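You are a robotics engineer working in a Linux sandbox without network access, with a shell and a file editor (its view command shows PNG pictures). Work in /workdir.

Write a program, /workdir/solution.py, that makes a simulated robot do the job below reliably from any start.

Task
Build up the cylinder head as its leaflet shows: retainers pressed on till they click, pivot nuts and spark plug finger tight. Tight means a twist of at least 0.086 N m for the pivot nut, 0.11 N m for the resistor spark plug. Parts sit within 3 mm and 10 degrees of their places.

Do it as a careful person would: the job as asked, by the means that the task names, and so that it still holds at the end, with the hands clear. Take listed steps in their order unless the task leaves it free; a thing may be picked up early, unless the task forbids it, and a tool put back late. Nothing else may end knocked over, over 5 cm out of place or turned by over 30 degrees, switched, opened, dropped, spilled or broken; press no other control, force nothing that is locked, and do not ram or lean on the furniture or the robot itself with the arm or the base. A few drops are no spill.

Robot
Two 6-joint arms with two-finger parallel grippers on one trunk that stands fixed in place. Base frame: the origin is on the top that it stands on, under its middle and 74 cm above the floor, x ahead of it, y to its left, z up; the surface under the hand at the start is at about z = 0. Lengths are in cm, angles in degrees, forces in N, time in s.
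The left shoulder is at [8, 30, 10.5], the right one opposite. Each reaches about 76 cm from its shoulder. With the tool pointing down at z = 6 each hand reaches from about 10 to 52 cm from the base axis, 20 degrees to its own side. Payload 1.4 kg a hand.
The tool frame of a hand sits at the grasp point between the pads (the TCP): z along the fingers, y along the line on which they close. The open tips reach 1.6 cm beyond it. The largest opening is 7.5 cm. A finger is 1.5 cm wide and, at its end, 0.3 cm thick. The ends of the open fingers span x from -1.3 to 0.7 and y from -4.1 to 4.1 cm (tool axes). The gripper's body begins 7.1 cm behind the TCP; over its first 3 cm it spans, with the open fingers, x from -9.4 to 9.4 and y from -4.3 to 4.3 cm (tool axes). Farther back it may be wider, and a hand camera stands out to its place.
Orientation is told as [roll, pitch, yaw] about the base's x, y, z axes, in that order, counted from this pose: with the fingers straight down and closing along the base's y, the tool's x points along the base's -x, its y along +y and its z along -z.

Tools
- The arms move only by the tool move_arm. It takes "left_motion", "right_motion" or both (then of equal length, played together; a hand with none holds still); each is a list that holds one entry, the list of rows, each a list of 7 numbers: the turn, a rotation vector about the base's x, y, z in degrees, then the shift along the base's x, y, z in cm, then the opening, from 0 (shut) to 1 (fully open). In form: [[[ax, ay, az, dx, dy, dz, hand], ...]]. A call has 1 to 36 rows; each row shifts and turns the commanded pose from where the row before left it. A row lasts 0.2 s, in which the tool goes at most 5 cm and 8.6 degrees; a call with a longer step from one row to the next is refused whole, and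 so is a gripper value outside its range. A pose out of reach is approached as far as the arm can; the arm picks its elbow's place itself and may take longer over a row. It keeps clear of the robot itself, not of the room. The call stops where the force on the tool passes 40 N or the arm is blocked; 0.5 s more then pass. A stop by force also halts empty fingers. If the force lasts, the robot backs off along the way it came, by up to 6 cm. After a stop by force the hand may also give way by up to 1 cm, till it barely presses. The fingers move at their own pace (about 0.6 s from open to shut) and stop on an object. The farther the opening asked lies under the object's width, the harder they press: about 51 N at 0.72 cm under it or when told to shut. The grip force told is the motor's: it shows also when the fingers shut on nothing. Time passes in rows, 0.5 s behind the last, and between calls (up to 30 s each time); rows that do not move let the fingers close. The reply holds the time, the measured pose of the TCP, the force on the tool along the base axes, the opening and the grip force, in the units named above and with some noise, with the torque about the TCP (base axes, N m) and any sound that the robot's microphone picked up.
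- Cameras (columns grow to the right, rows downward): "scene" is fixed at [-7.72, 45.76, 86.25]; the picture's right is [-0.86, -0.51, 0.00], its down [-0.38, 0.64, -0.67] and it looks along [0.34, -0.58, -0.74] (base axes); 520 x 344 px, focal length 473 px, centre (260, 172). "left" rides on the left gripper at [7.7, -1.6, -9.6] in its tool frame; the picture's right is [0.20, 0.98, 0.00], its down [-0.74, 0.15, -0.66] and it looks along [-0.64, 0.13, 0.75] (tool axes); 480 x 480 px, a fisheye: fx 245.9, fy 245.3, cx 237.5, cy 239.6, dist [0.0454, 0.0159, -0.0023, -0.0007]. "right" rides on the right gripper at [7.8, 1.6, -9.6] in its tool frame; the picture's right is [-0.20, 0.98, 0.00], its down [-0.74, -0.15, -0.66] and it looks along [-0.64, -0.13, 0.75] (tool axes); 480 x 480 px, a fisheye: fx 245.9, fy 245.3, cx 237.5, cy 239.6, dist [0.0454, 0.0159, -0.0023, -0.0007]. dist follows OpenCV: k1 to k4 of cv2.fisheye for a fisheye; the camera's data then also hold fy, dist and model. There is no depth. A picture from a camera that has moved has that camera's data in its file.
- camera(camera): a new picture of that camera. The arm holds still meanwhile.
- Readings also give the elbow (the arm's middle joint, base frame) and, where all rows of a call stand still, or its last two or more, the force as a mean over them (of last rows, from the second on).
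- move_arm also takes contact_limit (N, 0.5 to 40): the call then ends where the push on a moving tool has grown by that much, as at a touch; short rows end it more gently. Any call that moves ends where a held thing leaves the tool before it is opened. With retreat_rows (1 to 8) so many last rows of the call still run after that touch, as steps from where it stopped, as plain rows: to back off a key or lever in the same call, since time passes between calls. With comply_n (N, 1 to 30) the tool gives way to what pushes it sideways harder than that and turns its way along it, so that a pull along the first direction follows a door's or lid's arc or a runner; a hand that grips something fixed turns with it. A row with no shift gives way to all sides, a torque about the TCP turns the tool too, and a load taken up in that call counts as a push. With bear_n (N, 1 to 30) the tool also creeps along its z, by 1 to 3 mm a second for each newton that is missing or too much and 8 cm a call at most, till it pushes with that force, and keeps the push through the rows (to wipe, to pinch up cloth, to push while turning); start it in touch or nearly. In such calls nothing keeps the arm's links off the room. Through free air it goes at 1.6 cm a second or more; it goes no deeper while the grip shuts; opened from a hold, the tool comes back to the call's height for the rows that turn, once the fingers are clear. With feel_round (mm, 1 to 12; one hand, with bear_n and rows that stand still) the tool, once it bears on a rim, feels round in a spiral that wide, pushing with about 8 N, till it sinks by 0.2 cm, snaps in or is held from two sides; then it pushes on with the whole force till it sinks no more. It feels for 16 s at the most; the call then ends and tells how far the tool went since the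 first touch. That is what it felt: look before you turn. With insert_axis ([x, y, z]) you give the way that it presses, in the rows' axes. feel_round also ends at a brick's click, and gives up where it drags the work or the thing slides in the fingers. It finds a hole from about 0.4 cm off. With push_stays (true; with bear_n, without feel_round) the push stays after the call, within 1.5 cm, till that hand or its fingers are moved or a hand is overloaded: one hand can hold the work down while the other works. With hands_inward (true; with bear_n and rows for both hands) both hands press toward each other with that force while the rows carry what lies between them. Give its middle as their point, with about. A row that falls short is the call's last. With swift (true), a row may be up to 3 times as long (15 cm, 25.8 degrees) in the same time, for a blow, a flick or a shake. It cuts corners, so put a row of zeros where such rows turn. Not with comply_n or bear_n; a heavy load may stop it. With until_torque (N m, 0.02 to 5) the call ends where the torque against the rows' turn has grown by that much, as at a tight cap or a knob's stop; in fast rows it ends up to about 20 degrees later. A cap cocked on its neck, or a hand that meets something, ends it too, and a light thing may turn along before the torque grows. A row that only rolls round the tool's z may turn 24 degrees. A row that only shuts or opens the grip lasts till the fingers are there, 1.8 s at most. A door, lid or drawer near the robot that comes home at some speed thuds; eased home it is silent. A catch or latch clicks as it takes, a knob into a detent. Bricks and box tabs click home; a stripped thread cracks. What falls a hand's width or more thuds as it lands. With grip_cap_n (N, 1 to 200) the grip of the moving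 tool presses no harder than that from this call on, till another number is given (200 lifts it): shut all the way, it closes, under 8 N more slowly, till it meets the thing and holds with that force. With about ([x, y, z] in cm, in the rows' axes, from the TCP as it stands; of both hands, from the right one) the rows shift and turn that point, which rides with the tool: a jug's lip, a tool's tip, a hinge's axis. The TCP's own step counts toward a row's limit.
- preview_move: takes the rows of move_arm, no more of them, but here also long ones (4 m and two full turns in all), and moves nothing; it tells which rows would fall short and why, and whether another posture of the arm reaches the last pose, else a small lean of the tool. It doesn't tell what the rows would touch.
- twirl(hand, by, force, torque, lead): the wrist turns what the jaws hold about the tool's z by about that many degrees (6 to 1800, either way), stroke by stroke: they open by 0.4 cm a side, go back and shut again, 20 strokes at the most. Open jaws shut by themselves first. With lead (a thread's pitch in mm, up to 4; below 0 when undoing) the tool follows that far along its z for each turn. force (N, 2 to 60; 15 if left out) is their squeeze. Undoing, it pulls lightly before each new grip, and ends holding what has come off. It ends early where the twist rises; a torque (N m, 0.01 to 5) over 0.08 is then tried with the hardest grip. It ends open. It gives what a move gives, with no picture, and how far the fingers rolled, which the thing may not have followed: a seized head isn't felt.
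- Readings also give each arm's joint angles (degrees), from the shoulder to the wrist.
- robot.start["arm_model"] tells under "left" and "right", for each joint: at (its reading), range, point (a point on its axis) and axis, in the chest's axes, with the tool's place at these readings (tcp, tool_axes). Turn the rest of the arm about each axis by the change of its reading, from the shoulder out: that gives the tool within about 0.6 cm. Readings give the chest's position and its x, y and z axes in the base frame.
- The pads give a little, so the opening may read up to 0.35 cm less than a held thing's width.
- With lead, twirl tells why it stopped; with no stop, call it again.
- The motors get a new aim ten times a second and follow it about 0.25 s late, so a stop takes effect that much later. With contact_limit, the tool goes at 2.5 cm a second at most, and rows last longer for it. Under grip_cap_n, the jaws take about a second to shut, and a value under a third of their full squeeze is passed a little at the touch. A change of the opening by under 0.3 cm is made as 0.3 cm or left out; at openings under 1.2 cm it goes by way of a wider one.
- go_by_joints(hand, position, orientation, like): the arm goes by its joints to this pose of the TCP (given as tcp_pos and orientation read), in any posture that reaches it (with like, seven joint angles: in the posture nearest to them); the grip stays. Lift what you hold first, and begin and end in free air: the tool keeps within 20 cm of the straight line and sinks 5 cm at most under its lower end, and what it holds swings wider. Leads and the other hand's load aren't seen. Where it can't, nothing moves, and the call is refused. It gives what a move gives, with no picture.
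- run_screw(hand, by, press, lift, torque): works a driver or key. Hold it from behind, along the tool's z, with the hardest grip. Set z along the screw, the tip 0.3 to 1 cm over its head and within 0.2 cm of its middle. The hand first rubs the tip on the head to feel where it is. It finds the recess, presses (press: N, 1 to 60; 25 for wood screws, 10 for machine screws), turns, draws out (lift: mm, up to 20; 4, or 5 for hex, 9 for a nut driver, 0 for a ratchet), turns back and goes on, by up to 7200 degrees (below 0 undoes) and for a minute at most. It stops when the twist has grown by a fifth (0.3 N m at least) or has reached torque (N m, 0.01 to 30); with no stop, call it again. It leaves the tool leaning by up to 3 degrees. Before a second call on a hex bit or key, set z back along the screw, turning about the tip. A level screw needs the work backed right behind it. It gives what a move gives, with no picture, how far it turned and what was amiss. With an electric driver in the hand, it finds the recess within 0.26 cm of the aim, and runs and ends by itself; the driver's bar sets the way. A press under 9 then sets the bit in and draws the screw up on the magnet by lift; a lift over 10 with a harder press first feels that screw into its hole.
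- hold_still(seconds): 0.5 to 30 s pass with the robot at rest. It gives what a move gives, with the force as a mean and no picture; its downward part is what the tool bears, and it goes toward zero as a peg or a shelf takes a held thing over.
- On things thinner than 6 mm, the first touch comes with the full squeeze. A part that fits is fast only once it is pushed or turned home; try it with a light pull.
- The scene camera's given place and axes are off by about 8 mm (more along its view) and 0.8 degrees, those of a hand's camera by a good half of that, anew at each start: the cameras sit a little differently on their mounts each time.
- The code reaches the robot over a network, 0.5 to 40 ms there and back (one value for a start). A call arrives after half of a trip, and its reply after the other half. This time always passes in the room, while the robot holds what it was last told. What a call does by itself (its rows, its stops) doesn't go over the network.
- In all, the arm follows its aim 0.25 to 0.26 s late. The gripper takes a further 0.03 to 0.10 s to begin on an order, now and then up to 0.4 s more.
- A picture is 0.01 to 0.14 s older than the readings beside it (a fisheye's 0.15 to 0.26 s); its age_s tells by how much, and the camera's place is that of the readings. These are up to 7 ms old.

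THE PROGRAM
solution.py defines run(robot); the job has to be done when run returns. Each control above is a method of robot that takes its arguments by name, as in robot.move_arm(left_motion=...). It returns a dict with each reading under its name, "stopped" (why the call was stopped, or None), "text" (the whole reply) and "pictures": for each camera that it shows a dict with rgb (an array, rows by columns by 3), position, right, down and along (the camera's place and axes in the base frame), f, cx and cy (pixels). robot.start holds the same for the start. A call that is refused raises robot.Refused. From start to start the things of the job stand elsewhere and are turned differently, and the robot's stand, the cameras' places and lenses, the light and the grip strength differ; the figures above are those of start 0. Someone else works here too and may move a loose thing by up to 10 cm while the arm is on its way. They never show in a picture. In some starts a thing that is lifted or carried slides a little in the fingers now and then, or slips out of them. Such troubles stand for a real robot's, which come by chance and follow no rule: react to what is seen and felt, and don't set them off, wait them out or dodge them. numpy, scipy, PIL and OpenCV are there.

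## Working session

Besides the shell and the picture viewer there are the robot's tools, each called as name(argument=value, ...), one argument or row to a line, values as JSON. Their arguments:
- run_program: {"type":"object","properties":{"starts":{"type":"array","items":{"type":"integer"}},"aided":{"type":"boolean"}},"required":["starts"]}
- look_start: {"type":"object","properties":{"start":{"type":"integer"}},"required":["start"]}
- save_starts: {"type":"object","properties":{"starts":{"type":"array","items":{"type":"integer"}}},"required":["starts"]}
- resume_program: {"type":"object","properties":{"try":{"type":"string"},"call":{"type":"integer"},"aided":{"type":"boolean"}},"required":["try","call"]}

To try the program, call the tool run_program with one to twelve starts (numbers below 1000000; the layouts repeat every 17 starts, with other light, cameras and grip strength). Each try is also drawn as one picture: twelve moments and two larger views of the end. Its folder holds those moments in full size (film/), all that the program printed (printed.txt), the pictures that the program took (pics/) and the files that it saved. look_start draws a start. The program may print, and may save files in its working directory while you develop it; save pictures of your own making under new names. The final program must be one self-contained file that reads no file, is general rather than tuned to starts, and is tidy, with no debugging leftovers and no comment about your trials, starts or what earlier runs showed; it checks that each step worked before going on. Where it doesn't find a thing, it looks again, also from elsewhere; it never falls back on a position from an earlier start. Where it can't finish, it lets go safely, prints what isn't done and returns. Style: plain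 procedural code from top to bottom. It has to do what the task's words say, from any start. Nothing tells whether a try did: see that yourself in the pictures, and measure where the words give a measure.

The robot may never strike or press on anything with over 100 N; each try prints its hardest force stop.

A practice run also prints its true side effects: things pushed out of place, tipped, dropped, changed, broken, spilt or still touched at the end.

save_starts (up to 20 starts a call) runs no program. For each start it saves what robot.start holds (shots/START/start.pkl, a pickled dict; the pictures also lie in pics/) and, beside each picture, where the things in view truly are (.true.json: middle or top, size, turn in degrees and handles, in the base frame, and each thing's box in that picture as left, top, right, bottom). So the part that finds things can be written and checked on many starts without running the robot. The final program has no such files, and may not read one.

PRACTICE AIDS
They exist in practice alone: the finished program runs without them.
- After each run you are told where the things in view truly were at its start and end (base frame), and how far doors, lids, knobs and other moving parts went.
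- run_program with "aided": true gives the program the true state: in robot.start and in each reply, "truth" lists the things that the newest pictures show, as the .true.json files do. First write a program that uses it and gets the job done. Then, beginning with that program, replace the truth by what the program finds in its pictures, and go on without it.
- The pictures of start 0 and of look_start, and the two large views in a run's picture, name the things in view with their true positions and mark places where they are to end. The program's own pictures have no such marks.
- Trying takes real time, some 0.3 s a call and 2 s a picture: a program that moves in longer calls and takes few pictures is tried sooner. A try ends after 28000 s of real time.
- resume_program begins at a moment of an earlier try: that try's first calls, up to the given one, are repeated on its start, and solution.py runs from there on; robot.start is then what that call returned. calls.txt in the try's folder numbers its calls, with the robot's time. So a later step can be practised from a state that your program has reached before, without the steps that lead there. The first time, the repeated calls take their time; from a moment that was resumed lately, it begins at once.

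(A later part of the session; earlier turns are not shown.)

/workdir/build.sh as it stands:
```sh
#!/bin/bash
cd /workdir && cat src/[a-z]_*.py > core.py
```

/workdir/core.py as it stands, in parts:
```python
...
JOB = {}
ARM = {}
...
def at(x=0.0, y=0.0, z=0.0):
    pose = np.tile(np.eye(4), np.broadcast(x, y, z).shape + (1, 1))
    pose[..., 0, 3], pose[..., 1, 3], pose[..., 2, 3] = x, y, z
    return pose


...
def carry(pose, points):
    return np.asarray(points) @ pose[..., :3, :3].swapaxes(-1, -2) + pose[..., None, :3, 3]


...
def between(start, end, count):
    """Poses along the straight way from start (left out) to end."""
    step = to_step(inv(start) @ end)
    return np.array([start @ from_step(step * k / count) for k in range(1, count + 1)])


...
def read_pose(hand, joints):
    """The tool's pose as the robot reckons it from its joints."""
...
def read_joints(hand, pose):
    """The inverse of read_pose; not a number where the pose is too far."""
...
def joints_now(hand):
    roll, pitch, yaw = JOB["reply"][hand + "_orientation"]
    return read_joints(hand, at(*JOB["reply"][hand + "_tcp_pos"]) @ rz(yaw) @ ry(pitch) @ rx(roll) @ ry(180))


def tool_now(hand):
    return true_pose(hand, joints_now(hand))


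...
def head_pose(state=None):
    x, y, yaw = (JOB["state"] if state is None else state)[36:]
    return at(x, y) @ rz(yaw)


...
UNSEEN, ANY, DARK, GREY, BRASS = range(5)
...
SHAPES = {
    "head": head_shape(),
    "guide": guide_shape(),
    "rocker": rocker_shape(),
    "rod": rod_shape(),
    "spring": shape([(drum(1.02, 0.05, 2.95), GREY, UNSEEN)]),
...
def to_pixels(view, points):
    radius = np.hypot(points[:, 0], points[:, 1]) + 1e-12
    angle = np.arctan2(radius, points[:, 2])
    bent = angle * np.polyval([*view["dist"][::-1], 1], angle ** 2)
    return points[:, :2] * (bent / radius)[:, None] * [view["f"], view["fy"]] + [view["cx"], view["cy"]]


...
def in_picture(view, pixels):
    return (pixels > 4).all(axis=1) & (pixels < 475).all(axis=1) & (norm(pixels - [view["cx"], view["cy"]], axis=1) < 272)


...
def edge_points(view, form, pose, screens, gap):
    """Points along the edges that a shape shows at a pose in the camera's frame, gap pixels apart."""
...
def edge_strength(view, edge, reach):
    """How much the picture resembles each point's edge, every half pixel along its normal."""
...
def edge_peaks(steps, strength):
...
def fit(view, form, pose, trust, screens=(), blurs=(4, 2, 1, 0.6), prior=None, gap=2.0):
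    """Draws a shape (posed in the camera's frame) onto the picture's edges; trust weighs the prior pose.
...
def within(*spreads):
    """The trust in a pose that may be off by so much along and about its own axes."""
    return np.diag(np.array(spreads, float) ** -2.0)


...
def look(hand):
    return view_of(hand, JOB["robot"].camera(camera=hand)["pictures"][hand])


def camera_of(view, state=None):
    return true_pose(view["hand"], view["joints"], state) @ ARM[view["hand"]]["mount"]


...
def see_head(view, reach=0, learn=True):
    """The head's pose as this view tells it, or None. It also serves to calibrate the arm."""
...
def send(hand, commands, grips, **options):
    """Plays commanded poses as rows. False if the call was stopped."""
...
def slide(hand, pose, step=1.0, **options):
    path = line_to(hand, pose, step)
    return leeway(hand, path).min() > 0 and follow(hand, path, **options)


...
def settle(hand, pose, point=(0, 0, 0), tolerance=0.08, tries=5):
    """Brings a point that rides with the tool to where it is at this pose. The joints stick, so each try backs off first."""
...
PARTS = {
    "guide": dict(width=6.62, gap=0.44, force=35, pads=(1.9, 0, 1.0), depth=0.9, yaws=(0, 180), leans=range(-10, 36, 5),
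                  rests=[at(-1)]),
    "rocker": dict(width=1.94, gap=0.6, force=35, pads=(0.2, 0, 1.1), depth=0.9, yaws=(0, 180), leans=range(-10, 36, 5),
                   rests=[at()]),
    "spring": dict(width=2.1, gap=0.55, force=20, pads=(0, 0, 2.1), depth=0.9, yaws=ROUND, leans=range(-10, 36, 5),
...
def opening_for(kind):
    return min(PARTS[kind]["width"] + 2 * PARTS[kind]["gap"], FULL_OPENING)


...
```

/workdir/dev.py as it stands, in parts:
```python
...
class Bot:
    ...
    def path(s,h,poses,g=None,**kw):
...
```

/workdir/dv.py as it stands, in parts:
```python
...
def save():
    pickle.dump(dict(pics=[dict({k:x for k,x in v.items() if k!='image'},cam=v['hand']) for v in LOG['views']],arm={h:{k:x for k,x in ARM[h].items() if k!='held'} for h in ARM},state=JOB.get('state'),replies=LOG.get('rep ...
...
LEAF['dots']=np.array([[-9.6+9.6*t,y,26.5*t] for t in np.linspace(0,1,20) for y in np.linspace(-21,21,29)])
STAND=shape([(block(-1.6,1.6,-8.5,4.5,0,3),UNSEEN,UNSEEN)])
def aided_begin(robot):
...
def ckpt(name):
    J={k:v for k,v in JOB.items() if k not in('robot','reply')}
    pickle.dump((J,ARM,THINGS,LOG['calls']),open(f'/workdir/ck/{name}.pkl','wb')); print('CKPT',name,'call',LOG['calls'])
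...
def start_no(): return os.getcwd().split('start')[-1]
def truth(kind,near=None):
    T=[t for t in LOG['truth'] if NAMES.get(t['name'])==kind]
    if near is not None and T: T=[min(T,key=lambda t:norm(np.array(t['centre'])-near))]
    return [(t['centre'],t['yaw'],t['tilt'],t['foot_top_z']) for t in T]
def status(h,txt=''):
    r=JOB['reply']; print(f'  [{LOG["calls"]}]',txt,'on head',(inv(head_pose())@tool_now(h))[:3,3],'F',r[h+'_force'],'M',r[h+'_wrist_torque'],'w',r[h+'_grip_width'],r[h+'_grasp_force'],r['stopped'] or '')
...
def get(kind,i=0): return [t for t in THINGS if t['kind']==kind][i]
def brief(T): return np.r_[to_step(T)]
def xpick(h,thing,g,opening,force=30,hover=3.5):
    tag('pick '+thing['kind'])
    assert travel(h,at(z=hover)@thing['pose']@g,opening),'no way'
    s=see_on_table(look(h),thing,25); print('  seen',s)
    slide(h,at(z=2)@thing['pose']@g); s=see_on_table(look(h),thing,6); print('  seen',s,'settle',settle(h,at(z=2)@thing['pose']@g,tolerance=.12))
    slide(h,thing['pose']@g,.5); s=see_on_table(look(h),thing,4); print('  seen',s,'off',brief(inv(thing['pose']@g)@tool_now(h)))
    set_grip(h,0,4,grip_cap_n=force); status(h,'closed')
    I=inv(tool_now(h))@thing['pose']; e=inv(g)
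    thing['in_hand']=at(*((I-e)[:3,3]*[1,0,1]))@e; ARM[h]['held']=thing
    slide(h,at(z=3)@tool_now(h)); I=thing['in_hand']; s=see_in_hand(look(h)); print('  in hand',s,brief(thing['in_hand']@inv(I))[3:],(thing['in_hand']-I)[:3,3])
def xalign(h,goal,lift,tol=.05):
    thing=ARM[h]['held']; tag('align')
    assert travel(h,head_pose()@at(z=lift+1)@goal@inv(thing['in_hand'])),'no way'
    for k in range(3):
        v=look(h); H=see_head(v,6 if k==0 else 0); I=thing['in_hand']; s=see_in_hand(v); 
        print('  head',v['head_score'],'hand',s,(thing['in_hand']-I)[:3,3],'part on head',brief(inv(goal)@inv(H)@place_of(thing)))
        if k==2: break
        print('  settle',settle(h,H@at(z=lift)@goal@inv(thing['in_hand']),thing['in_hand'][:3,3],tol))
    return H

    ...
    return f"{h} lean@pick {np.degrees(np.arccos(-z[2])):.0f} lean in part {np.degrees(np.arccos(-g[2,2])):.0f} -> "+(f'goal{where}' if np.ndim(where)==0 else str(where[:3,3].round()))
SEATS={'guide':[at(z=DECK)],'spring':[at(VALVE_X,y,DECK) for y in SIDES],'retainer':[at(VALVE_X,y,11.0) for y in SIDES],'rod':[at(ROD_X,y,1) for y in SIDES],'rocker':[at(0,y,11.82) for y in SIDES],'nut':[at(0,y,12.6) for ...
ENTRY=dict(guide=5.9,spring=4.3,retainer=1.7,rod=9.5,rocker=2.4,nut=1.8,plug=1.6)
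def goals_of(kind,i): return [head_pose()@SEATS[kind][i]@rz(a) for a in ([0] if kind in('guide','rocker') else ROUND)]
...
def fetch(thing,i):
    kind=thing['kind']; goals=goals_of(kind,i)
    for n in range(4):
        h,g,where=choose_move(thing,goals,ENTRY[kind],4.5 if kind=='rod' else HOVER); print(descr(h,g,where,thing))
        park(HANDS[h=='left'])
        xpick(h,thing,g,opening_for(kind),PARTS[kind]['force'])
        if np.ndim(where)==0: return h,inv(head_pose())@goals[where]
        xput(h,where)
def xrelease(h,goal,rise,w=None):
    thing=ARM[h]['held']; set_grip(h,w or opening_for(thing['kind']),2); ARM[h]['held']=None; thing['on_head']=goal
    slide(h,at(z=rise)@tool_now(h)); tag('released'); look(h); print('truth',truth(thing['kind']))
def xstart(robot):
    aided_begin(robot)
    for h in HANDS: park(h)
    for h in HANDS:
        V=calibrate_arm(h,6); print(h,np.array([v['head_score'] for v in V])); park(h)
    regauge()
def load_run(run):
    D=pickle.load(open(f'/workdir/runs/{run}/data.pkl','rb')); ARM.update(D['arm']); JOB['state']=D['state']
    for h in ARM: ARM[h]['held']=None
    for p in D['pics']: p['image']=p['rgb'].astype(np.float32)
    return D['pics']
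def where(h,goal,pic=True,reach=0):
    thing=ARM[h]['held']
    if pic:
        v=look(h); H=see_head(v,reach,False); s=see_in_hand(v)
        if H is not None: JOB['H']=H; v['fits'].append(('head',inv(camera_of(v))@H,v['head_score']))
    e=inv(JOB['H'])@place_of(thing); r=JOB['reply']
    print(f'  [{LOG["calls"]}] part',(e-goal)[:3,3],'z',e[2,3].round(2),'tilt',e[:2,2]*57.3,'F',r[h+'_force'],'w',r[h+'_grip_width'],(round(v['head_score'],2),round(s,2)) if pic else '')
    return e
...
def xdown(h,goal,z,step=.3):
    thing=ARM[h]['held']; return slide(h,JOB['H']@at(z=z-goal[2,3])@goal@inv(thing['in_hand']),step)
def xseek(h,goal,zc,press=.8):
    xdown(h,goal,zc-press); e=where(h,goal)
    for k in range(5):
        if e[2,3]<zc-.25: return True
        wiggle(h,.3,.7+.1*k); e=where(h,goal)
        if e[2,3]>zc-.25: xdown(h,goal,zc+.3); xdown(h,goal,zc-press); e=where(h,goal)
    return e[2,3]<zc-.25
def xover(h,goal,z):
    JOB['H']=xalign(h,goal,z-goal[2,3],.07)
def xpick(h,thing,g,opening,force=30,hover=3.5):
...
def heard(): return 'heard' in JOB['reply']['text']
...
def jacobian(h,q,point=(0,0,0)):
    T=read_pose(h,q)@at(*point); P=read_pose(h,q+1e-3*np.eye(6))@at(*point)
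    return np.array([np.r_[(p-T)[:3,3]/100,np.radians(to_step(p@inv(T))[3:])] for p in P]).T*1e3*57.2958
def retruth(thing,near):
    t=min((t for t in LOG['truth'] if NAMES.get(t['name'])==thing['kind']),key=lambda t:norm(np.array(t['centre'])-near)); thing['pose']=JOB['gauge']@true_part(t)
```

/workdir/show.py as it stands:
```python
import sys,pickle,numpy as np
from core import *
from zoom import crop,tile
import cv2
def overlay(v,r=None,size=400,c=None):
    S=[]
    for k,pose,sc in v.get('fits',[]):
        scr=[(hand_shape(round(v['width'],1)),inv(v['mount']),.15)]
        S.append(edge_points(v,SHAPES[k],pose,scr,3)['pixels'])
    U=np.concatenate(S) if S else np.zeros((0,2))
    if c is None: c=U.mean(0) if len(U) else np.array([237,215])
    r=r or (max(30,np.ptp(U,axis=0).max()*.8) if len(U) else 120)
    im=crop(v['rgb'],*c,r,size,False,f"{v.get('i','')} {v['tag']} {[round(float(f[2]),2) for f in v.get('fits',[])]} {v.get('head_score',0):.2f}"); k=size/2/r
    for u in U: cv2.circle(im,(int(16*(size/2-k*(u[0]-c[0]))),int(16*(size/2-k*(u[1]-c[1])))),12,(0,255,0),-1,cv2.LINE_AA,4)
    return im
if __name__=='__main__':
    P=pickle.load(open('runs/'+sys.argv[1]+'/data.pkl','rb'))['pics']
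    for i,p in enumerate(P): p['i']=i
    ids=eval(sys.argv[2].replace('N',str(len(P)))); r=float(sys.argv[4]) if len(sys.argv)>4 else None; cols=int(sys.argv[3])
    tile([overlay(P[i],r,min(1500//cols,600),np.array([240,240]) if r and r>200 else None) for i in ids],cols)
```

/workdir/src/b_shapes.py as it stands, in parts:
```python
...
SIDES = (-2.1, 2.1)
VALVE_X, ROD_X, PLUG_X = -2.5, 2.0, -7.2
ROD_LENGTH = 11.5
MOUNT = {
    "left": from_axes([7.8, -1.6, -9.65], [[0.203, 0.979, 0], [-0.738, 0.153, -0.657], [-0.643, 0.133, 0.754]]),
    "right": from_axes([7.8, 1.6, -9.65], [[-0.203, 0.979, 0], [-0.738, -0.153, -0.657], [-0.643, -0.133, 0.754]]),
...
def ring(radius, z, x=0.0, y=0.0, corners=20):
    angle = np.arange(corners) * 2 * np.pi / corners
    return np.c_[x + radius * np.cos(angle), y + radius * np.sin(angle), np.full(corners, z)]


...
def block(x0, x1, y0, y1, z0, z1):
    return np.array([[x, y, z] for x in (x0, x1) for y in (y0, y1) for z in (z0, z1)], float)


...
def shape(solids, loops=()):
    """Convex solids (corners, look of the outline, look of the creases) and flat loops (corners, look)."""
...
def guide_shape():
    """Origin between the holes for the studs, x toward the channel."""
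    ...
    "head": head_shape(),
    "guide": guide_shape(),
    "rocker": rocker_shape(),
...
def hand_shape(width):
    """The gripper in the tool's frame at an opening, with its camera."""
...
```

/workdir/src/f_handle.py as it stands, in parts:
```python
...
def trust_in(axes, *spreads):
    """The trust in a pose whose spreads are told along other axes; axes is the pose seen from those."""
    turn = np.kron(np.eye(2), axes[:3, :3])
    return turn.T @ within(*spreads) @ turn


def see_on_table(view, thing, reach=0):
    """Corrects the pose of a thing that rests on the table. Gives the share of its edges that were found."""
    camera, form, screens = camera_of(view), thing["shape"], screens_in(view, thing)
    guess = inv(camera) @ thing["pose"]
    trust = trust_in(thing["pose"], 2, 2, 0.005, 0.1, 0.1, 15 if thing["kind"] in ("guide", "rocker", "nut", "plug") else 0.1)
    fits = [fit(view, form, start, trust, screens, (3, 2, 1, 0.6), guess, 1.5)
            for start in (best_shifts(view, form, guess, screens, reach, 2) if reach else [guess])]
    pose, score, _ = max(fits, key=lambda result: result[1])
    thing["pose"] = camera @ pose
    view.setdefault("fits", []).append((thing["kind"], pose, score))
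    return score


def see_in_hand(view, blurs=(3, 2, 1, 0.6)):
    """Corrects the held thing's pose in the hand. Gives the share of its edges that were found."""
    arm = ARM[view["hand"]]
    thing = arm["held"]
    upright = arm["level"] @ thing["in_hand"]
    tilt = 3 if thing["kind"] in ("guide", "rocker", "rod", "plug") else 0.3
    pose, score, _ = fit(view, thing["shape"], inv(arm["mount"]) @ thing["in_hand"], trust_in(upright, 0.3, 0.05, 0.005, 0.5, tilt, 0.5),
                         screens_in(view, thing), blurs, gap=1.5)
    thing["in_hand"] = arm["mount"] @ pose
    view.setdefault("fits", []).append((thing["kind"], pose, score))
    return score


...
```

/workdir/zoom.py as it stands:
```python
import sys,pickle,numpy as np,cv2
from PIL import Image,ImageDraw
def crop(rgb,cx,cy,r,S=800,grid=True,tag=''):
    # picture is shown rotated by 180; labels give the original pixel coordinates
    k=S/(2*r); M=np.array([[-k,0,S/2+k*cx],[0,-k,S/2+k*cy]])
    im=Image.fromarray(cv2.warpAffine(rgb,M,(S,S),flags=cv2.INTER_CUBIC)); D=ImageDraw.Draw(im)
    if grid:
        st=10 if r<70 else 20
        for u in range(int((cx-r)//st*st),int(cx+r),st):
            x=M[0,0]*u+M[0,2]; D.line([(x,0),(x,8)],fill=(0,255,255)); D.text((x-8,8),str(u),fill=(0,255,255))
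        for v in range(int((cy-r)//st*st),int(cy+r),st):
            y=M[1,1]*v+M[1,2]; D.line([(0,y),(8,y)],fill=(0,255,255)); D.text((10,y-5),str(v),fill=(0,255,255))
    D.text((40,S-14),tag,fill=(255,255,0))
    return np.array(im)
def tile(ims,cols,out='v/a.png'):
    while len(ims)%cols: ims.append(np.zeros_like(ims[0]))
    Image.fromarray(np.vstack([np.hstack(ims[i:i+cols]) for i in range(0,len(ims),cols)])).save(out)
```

View /workdir/v/a.png

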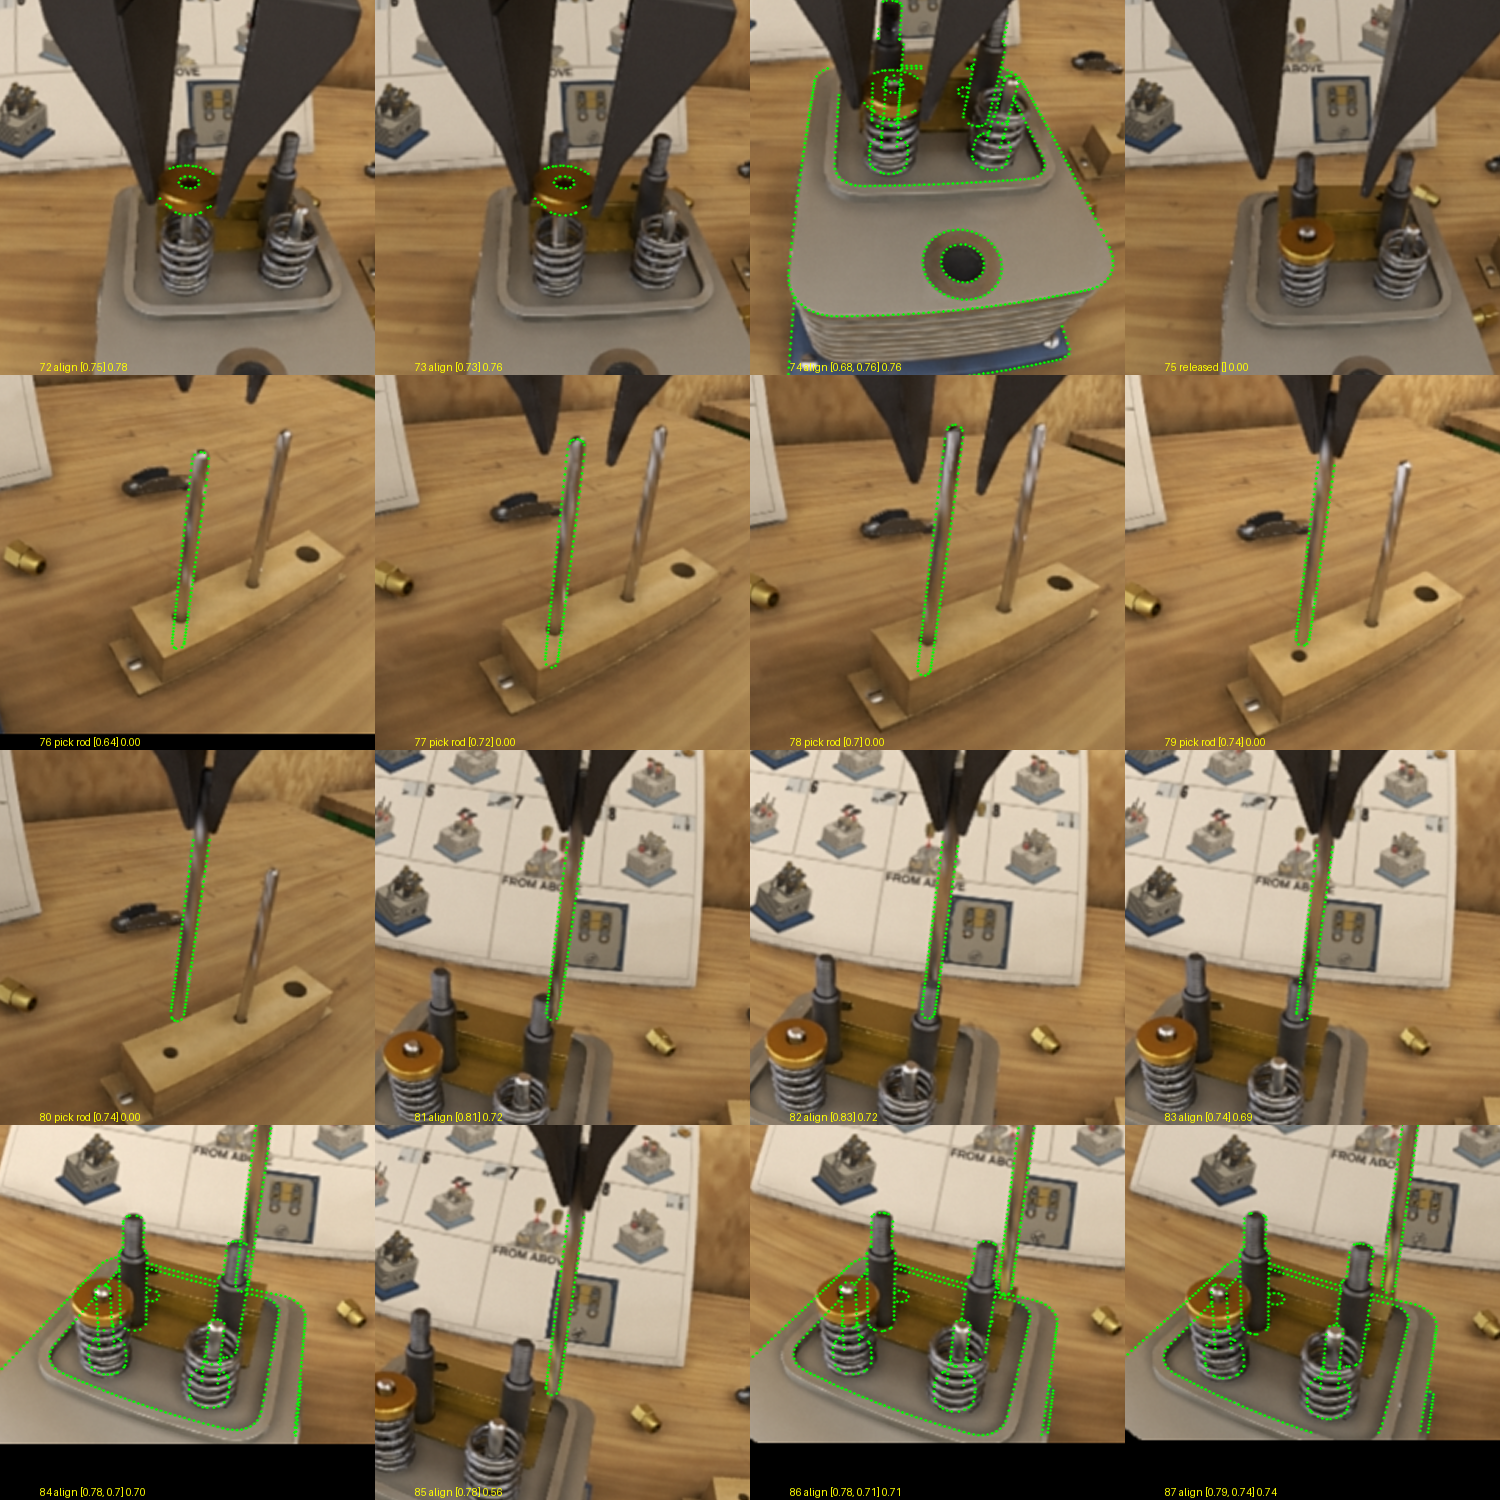

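```bash
cd /workdir && cat > t4.py <<'E'
from dv import *
from zoom import crop,tile
from show import overlay
from scipy.optimize import minimize
P=load_run('017_start2')
def stand(x,y,y0,y1,w,h,f,fw,yb,rb,r,t):
    return shape([(block(-w,w,y0,y1,0,h),ANY,ANY),(block(-fw,fw,y0-f,y1+f,0,t),ANY,UNSEEN)],[(ring(r,h,0,y),DARK) for y in(-2.2,2.2)]+[(ring(rb,h,0,yb),DARK)])
V=[]
for i in list(range(2,14))+[76,78,80]:
    p=P[i]; p['i']=i; H=see_head(p,0,False) if 0 else None
    p['C']=inv(camera_of(p))@head_pose(); T=p['C']@at(4,-17.9)
    if in_picture(p,to_pixels(p,T[None,:3,3]))[0] and norm(T[:3,3])<40: V.append(p)
def score(q,sg):
    f=stand(*q); s=0
    for p in V:
        e=edge_points(p,f,p['C']@at(q[0],q[1])@p.get('D',np.eye(4)),[(hand_shape(round(p['width'],1)),inv(p['mount']),.15)],2)
        if len(e['pixels'])<10: continue
        pl,w=edge_peaks(*edge_strength(p,e,np.ceil(3*sg+1))); s+=(w*np.exp(-.5*(pl/sg)**2)).max(1).sum()-.15*len(w)
    return -s
q=np.array([4,-17.9,-8.8,4.4,1.5,3,1.6,1.3,-6.6,.65,.38,.25])
for sg in (4,2.5,1.5,1,.7):
    for k in list(range(len(q)))*2:
        d=np.linspace(-.12,.12,7)*sg; q[k]+=d[np.argmin([score(q+x*np.eye(len(q))[k],sg) for x in d])]
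    for p in V:
        T=p['C']@at(q[0],q[1]); p['D']=inv(T)@fit(p,stand(*q),T,within(.1,.1,.05,.2,.2,.3),[],(sg,))[0]
    print(sg,q,score(q,sg))
SHAPES['stand']=stand(*q); ims=[]
for p in V: p['fits']=[('stand',p['C']@at(q[0],q[1])@p['D'],0)]; ims.append(overlay(p,None,400))
tile(ims[-9:],3)
E
python3 t4.py
```

```text
4 [  4.   -17.9   -8.48   4.08   1.5    2.68   1.12   1.62  -6.44   0.97   0.54  -0.07] -1411.5187580570787
2.5 [  4.   -17.9   -8.38   4.08   1.6    2.68   1.12   1.62  -6.54   0.77   0.44   0.03] -1366.6858816555755
1.5 [  4.   -17.9   -8.38   4.08   1.6    2.68   1.12   1.62  -6.54   0.77   0.44   0.03] -1274.511515212184
1 [  4.   -17.9   -8.46   4.08   1.6    2.64   1.12   1.58  -6.58   0.73   0.4    0.03] -1214.8783180359292
0.7 [  4.   -17.9   -8.4    4.08   1.6    2.61   1.15   1.58  -6.61   0.7    0.37   0.03] -1140.974891365408
```

View /workdir/v/a.png

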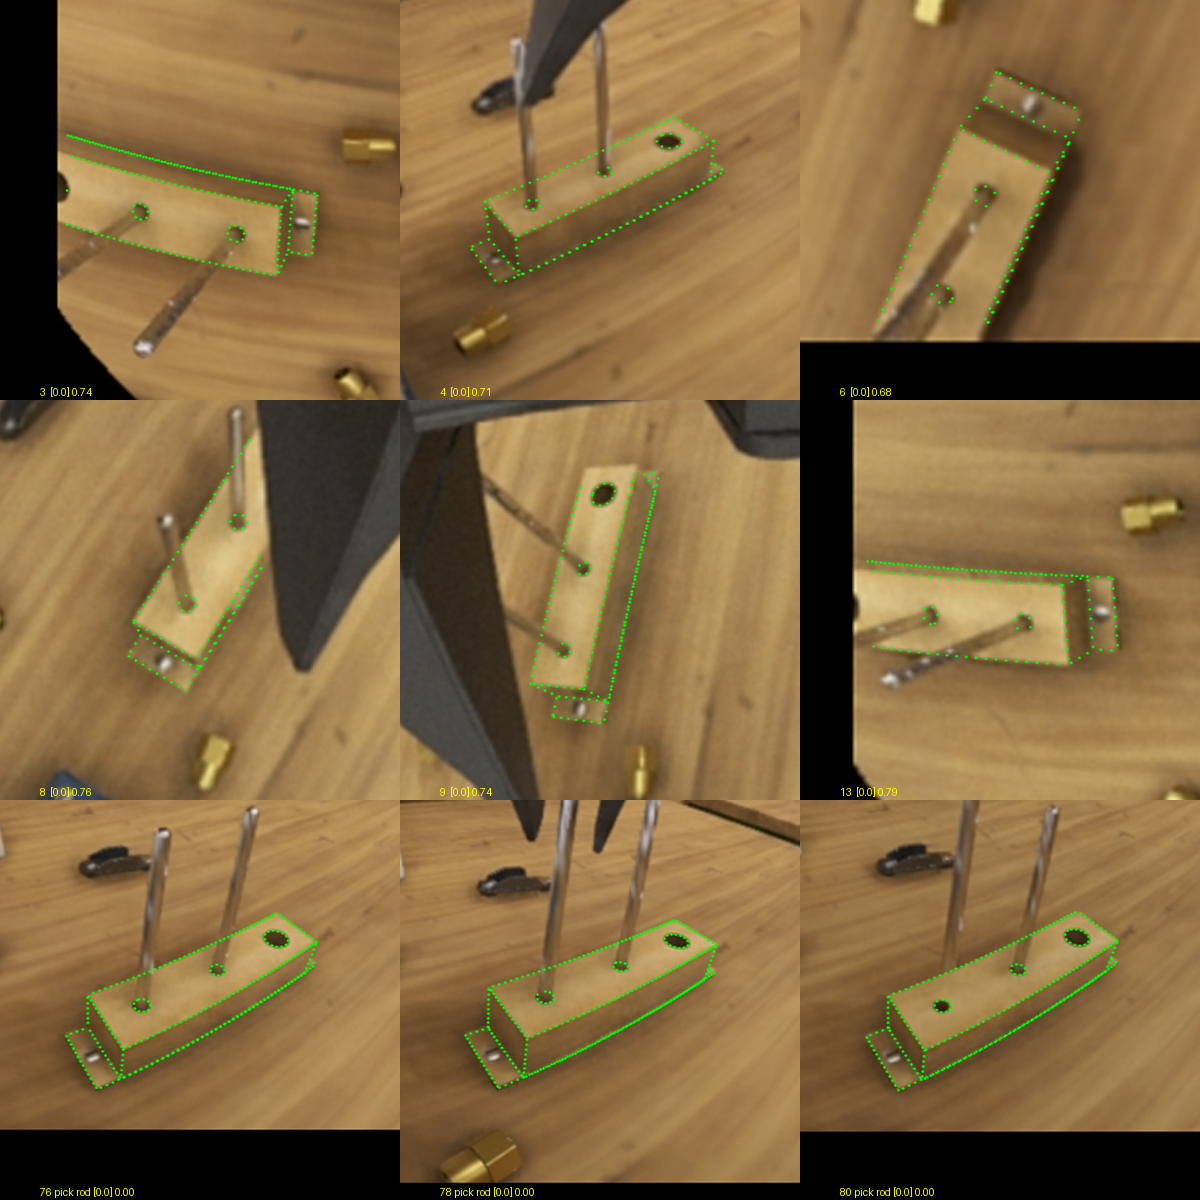

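```bash
cd /workdir && python3 - <<'E'
s=open('src/b_shapes.py').read()
s=s.replace('''    "guide": guide_shape(),''','''    "stand": shape([(block(-1.6, 1.6, -8.4, 4.05, 0, 2.6), ANY, ANY), (block(-1.58, 1.58, -9.55, 5.2, 0, 0.1), ANY, UNSEEN)],
                   [(ring(0.37, 2.6, 0, y), DARK) for y in ROD_HOLES] + [(ring(0.7, 2.6, 0, -6.6), DARK)]),
    "guide": guide_shape(),''')
s=s.replace("ROD_LENGTH = 11.5\n","ROD_LENGTH = 11.5\nROD_HOLES = (-2.2, 2.2)\n")
open('src/b_shapes.py','w').write(s)
s=open('src/f_handle.py').read()
s=s.replace('''    trust = trust_in(thing["pose"], 2, 2, 0.005, 0.1, 0.1, 15 if thing["kind"] in ("guide", "rocker", "nut", "plug") else 0.1)
''','''    trust = trust_in(thing["pose"], 2, 2, 0.005, 0.1, 0.1, 0.1 if thing["kind"] in ("spring", "retainer") else 15)
    if thing["kind"] == "rod":
        trust = within(0.03, 0.03, 0.005, 1, 1, 0.1)
''')
s=s.replace('''    tilt = 3 if thing["kind"] in ("guide", "rocker", "rod", "plug") else 0.3
    pose, score, _ = fit(view, thing["shape"], inv(arm["mount"]) @ thing["in_hand"], trust_in(upright, 0.3, 0.05, 0.005, 0.5, tilt, 0.5),
''','''    spreads = (0.3, 0.05, 0.005, 0.5, 3 if thing["kind"] in ("guide", "rocker", "plug") else 0.3, 0.5)
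    if thing["kind"] == "rod":
        spreads = (0.005, 0.3, 0.005, 2, 0.02, 0.02)
    pose, score, _ = fit(view, thing["shape"], inv(arm["mount"]) @ thing["in_hand"], trust_in(upright, *spreads),
''')
open('src/f_handle.py','w').write(s)
s=open('dv.py').read()
s=s.replace("STAND=shape([(block(-1.6,1.6,-8.5,4.5,0,3),UNSEEN,UNSEEN)])","STAND=SHAPES['stand']")
s=s[:s.index("def xpick(h,thing,g,opening,force=30,hover=3.5):")]+s[s.index("def xalign("):]
s=s.replace("    s=see_on_table(look(h),thing,25); print('  seen',s)\n","""    s=see_it(h,thing,25); print('  seen',s)
    if s<.4: print('MOVED'); retruth(thing,thing['pose'][:3,3]); return False
""").replace("s=see_on_table(look(h),thing,6); print('  seen',s,'settle'","s=see_it(h,thing,6); print('  seen',s,'settle'").replace("slide(h,thing['pose']@g,.5); s=see_on_table(look(h),thing,4)","slide(h,thing['pose']@g,.5); s=see_it(h,thing,4)")
s=s.replace("(thing['in_hand']-I)[:3,3])\ndef heard","(thing['in_hand']-I)[:3,3]); return True\ndef heard")
s=s.replace("        xpick(h,thing,g,opening_for(kind),PARTS[kind]['force'])\n","        if not xpick(h,thing,g,opening_for(kind),PARTS[kind]['force']): continue\n")
s=s.replace("slide(h,at(z=3)@tool_now(h)); I=thing['in_hand']; s=see_in_hand","slide(h,at(z=4.2 if thing['kind']=='rod' else 3)@tool_now(h)); I=thing['in_hand']; s=see_in_hand")
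s=s.replace("'rod':[at(ROD_X,y,1) for y in SIDES],'rocker':[at(0,y,11.82) for y in SIDES],'nut':[at(0,y,12.6) for y in SIDES]","'rod':[at(ROD_X,y,3.8) for y in SIDES],'rocker':[at(0,y,12.25) for y in SIDES],'nut':[at(0,y,12.95) for y in SIDES]")
s=s.replace("rod=9.5,rocker=2.4,nut=1.8","rod=6.8,rocker=2.0,nut=1.4")
s+='''
def see_it(h,thing,reach):
    v=look(h)
    if thing['kind']=='rod':
        st=get('stand'); old=st['pose']; print('  stand',see_on_table(v,st,reach),(st['pose']-old)[:3,3])
        y=min(ROD_HOLES,key=lambda y:norm((old@at(0,y)-thing['pose'])[:2,3])); thing['pose']=at(*(st['pose']@at(0,y,.4)-thing['pose'])[:3,3])@thing['pose']; reach=0
    return see_on_table(v,thing,reach)
STIFF=np.array([1.4,1.4,1.4,.17,.17,.17])
def xpress(h,i):
    slide(h,at(z=-1.5)@tool_now(h),grip=.8/7.5); g=inv(head_pose())@tool_now(h); g[:3,3]=0
    C=hand_shape(.8)['corners']; z=carry(g,C)[:,2]; p=C[z<z.min()+.1].mean(0)*[1,0,1]
    def P(z): return JOB['H']@at(VALVE_X,SIDES[i],z)@g@at(*-p)
    JOB['H']=see_head(look(h)); slide(h,P(13)); JOB['H']=see_head(look(h)); settle(h,P(13),p,.06); slide(h,P(11.8),.4); status(h,'touch')
    c=read_joints(h,ARM[h]['command']); J=jacobian(h,joints_now(h),p)
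    for F in (5,10,15,20,25,30,35):
        dq=J[2]*-F/STIFF; C=read_pose(h,c+dq); send(h,list(between(ARM[h]['command'],C,4)),[ARM[h]['grip']]*4); status(h,F); e=inv(JOB['H'])@tool_now(h)@at(*p); print('    ',e[:3,3],brief(e@inv(g))[3:],dq)
        if heard(): break
    send(h,list(between(ARM[h]['command'],read_pose(h,c),8)),[ARM[h]['grip']]*8); slide(h,P(15.5))
def xfirst():
    h,goal=fetch(get('guide'),0); xover(h,goal,14.3); xdown(h,goal,12.9); where(h,goal)
    print(xseek(h,goal,12.35)); xdown(h,goal,8.0,.5); where(h,goal); xrelease(h,goal,7,7.4)
    for i in (0,1):
        h,goal=fetch(get('spring',i),i); xover(h,goal,12.7); xdown(h,goal,9.6,.5); where(h,goal)
        print(xseek(h,goal,9.1)); xdown(h,goal,8.0,.5); where(h,goal); xrelease(h,goal,4)
    for i in (0,1):
        h,goal=fetch(get('retainer',i),i); xover(h,goal,12.7); print(xseek(h,goal,12.3)); xrelease(h,goal,3); xpress(h,i)
def xrods():
    for i in (0,1):
        h,goal=fetch(get('rod',i),i); xover(h,goal,10.6); print(truth('rod')); print(xseek(h,goal,10.05)); print(truth('rod'))
        for z in (7.5,5,3.8): xdown(h,goal,z,.4); where(h,goal); print(truth('rod'))
        xrelease(h,goal@at(z=-2),3)
def xrockers():
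    for i in (0,1):
        h,goal=fetch(get('rocker',i),i); xover(h,goal,13.9); print(truth('rocker')); print(xseek(h,goal,13.5)); print(truth('rocker'))
        xdown(h,goal,11.9,.4); where(h,goal); print(truth('rocker')); xrelease(h,goal,3)
'''
open('dv.py','w').write(s)
E
./build.sh; cat > solution.py <<'E'
import sys; sys.path.insert(0,'/workdir')
from dv import *
def run(robot):
    xstart(robot); n=start_no()
    try:
        xfirst(); ckpt(n+'_ret'); xrods(); ckpt(n+'_rods'); xrockers(); ckpt(n+'_rockers')
    finally: save()
E
cat > pr.sh <<'E'
#!/bin/bash
# pr.sh RUN from-pattern
sed -n "/${2:-.}/,\$p" /workdir/runs/$1/printed.txt | sed -E 's/np.float64//g; s/([0-9]\.[0-9]{2})[0-9]+/\1/g; s/  +/ /g' | cut -c1-${3:-190}
E
chmod +x pr.sh
```

```text
(no output)
```

run_program(
  starts=[2],
  aided=true,
)

```text
start 2: the program ran to its end; ended at 541 s after 373 calls; force stops 0; side effects: none; picture: runs/019_start2/film.png
truly, at the start (base frame, cm): push rod guide middle [19.4, 1.0, 0.8], turned -97.0 degrees; valve spring middle [41.3, 31.9, 1.5], turned -130.0 degrees; push rod middle [41.1, -9.7, 6.1], turned -90.0 degrees; rocker arm middle [54.4, -15.9, 0.9], turned -11.0 degrees; valve spring middle [47.4, 3.1, 1.5], turned -11.0 degrees; push rod middle [41.1, -14.1, 6.1], turned -90.0 degrees; rocker arm middle [22.3, 16.6, 0.9], turned -42.0 degrees; spring retainer middle [34.7, 20.8, 0.5], turned -170.0 degrees; pivot nut middle [36.6, -4.4, 0.8], turned 9.0 degrees; spring retainer middle [41.1, 18.3, 0.5], turned 123.0 degrees; pivot nut middle [49.6, -4.2, 0.8], turned 124.0 degrees; resistor spark plug middle [24.2, -3.5, 0.9], turned 33.0 degrees; cylinder head leaflet middle [65.4, 13.9, 13.3], turned -82.0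 degrees
truly, at the end (base frame, cm): push rod guide middle [38.1, 6.0, 9.3], turned -90.0 degrees; valve spring middle [34.5, 3.9, 10.0], turned -143.0 degrees; push rod middle [38.9, 3.9, 6.7], turned -74.0 degrees; rocker arm middle [37.1, 5.9, 10.4], turned -95.0 degrees; valve spring middle [34.5, 8.1, 10.0], turned 73.0 degrees; rocker arm middle [36.9, 8.1, 13.0], turned -91.0 degrees; spring retainer middle [34.5, 3.9, 11.6], turned -175.0 degrees; pivot nut middle [36.6, -4.4, 0.8], turned 9.0 degrees; spring retainer middle [34.5, 8.1, 11.7], turned 124.0 degrees; pivot nut middle [49.6, -4.2, 0.8], turned 124.0 degrees; resistor spark plug middle [24.2, -3.5, 0.9], turned 33.0 degrees; cylinder head leaflet middle [65.4, 13.9, 13.3], turned -82.0 degrees
ilt [-1.27 -1.18] F [-1.0, -0.1, 6.6] w 1.85 (np.float64(0.73), np.float64(0.41))
  [324] part [0.15 0.62 1.85] z 14.1 tilt [-1.32 -2.17] F [-0.3, -0.7, 6.6] w 1.85 (np.float64(0.72), np.float64(0.42))
  [327] part [0.04 0.33 1.82] z 14.07 tilt [-1.33 -1.84] F [-1.7, -0.9, 5.0] w 1.85 (np.float64(0.73), np.float64(0.4))
  [329] part [0.41 0.48 1.9 ] z 14.15 tilt [-1.72 -2.32] F [0.6, 1.6, 6.2] w 1.85 (np.float64(0.75), np.float64(0.44))
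  [332] part [0.14 0.12 1.77] z 14.02 tilt [-0.56 -1.2 ] F [-0.2, -0.6, 7.1] w 1.85 (np.float64(0.75), np.float64(0.41))
False
[([37.4, 3.9, 14.8], -87.0, 11, [13.4, 16.2]), ([22.3, 16.6, 0.9], -42.0, 0, [0.0, 1.7])]
  [334] part [0.12 0.18 1.87] z 14.12 tilt [-3.21 -1.53] F [-1.0, -0.9, 8.8] w 1.85 (np.float64(0.73), np.float64(0.43))
[([37.4, 3.9, 14.8], -87.0, 13, [13.3, 16.3]), ([22.3, 16.6, 0.9], -42.0, 0, [0.0, 1.7])]
truth [([37.1, 5.9, 10.4], -95.0, 22, [8.5, 12.3]), ([22.3, 16.6, 0.9], -42.0, 0, [0.0, 1.7])]
left lean@pick 15 lean in part 15 -> goal0
  seen 0.5624429701149442
  seen 0.5643442551633024 settle [-0.02  0.03  0.03]
  [346] touch 0.01 low 0.41 on head [-14.78  10.92   1.58] F [-0.9, 0.3, 13.2] M [-0.12, -0.08, 0.02] w 3.07 0.0 
  seen 0.5485992990685092 off [ 0.15  0.43  0.23 -1.16 -0.19 -1.76]
  [350] closed on head [-15.04  10.89   1.72] F [-0.2, 1.0, -0.3] M [0.0, 0.0, -0.02] w 1.85 30.0 
  in hand 0.6018712573079539 [-0.11  5.3  -0.65] [-0.22  0.05  0.08]
  head 0.8066970778765764 hand 0.4111956582012001 [ 0.11 -0.01 -0.02] part on head [-0.49 -0.18  2.61 -0.5  -6.09  0.53]
  settle [ 0.01  0.22 -0.21]
  head 0.8005149123575492 hand 0.49341696818402625 [-0.06 -0.1   0.01] part on head [ 0.11 -0.26  1.89 -0.16 -1.53 -0.01]
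  settle [-0.02  0.07 -0.1 ]
  head 0.8096779944849251 hand 0.4647709371644343 [-0.07 -0.    0.02] part on head [ 0.11 -0.07  1.75 -0.61 -0.76  0.07]
[([37.1, 5.9, 10.4], -95.0, 22, [8.5, 12.3]), ([36.8, 8.1, 14.6], -91.0, 2, [13.6, 15.5])]
  [368] part [-0.29 -0.07  0.22] z 12.47 tilt [0.31 0.14] F [2.0, -0.6, 2.8] w 1.82 (np.float64(0.79), np.float64(0.48))
True
[([37.1, 5.9, 10.4], -95.0, 22, [8.5, 12.3]), ([36.8, 8.1, 13.0], -91.0, 2, [12.0, 14.0])]
  [370] part [-0.15 -0.08  0.19] z 12.44 tilt [-0.87  0.37] F [1.2, -1.6, 6.7] w 1.82 (np.float64(0.79), np.float64(0.5))
[([37.1, 5.9, 10.4], -95.0, 22, [8.5, 12.3]), ([36.9, 8.1, 13.0], -91.0, 2, [12.0, 13.9])]
truth [([37.1, 5.9, 10.4], -95.0, 22, [8.5, 12.3]), ([36.9, 8.1, 13.0], -91.0, 1, [12.1, 13.9])]
CKPT 2_rockers call 373
```

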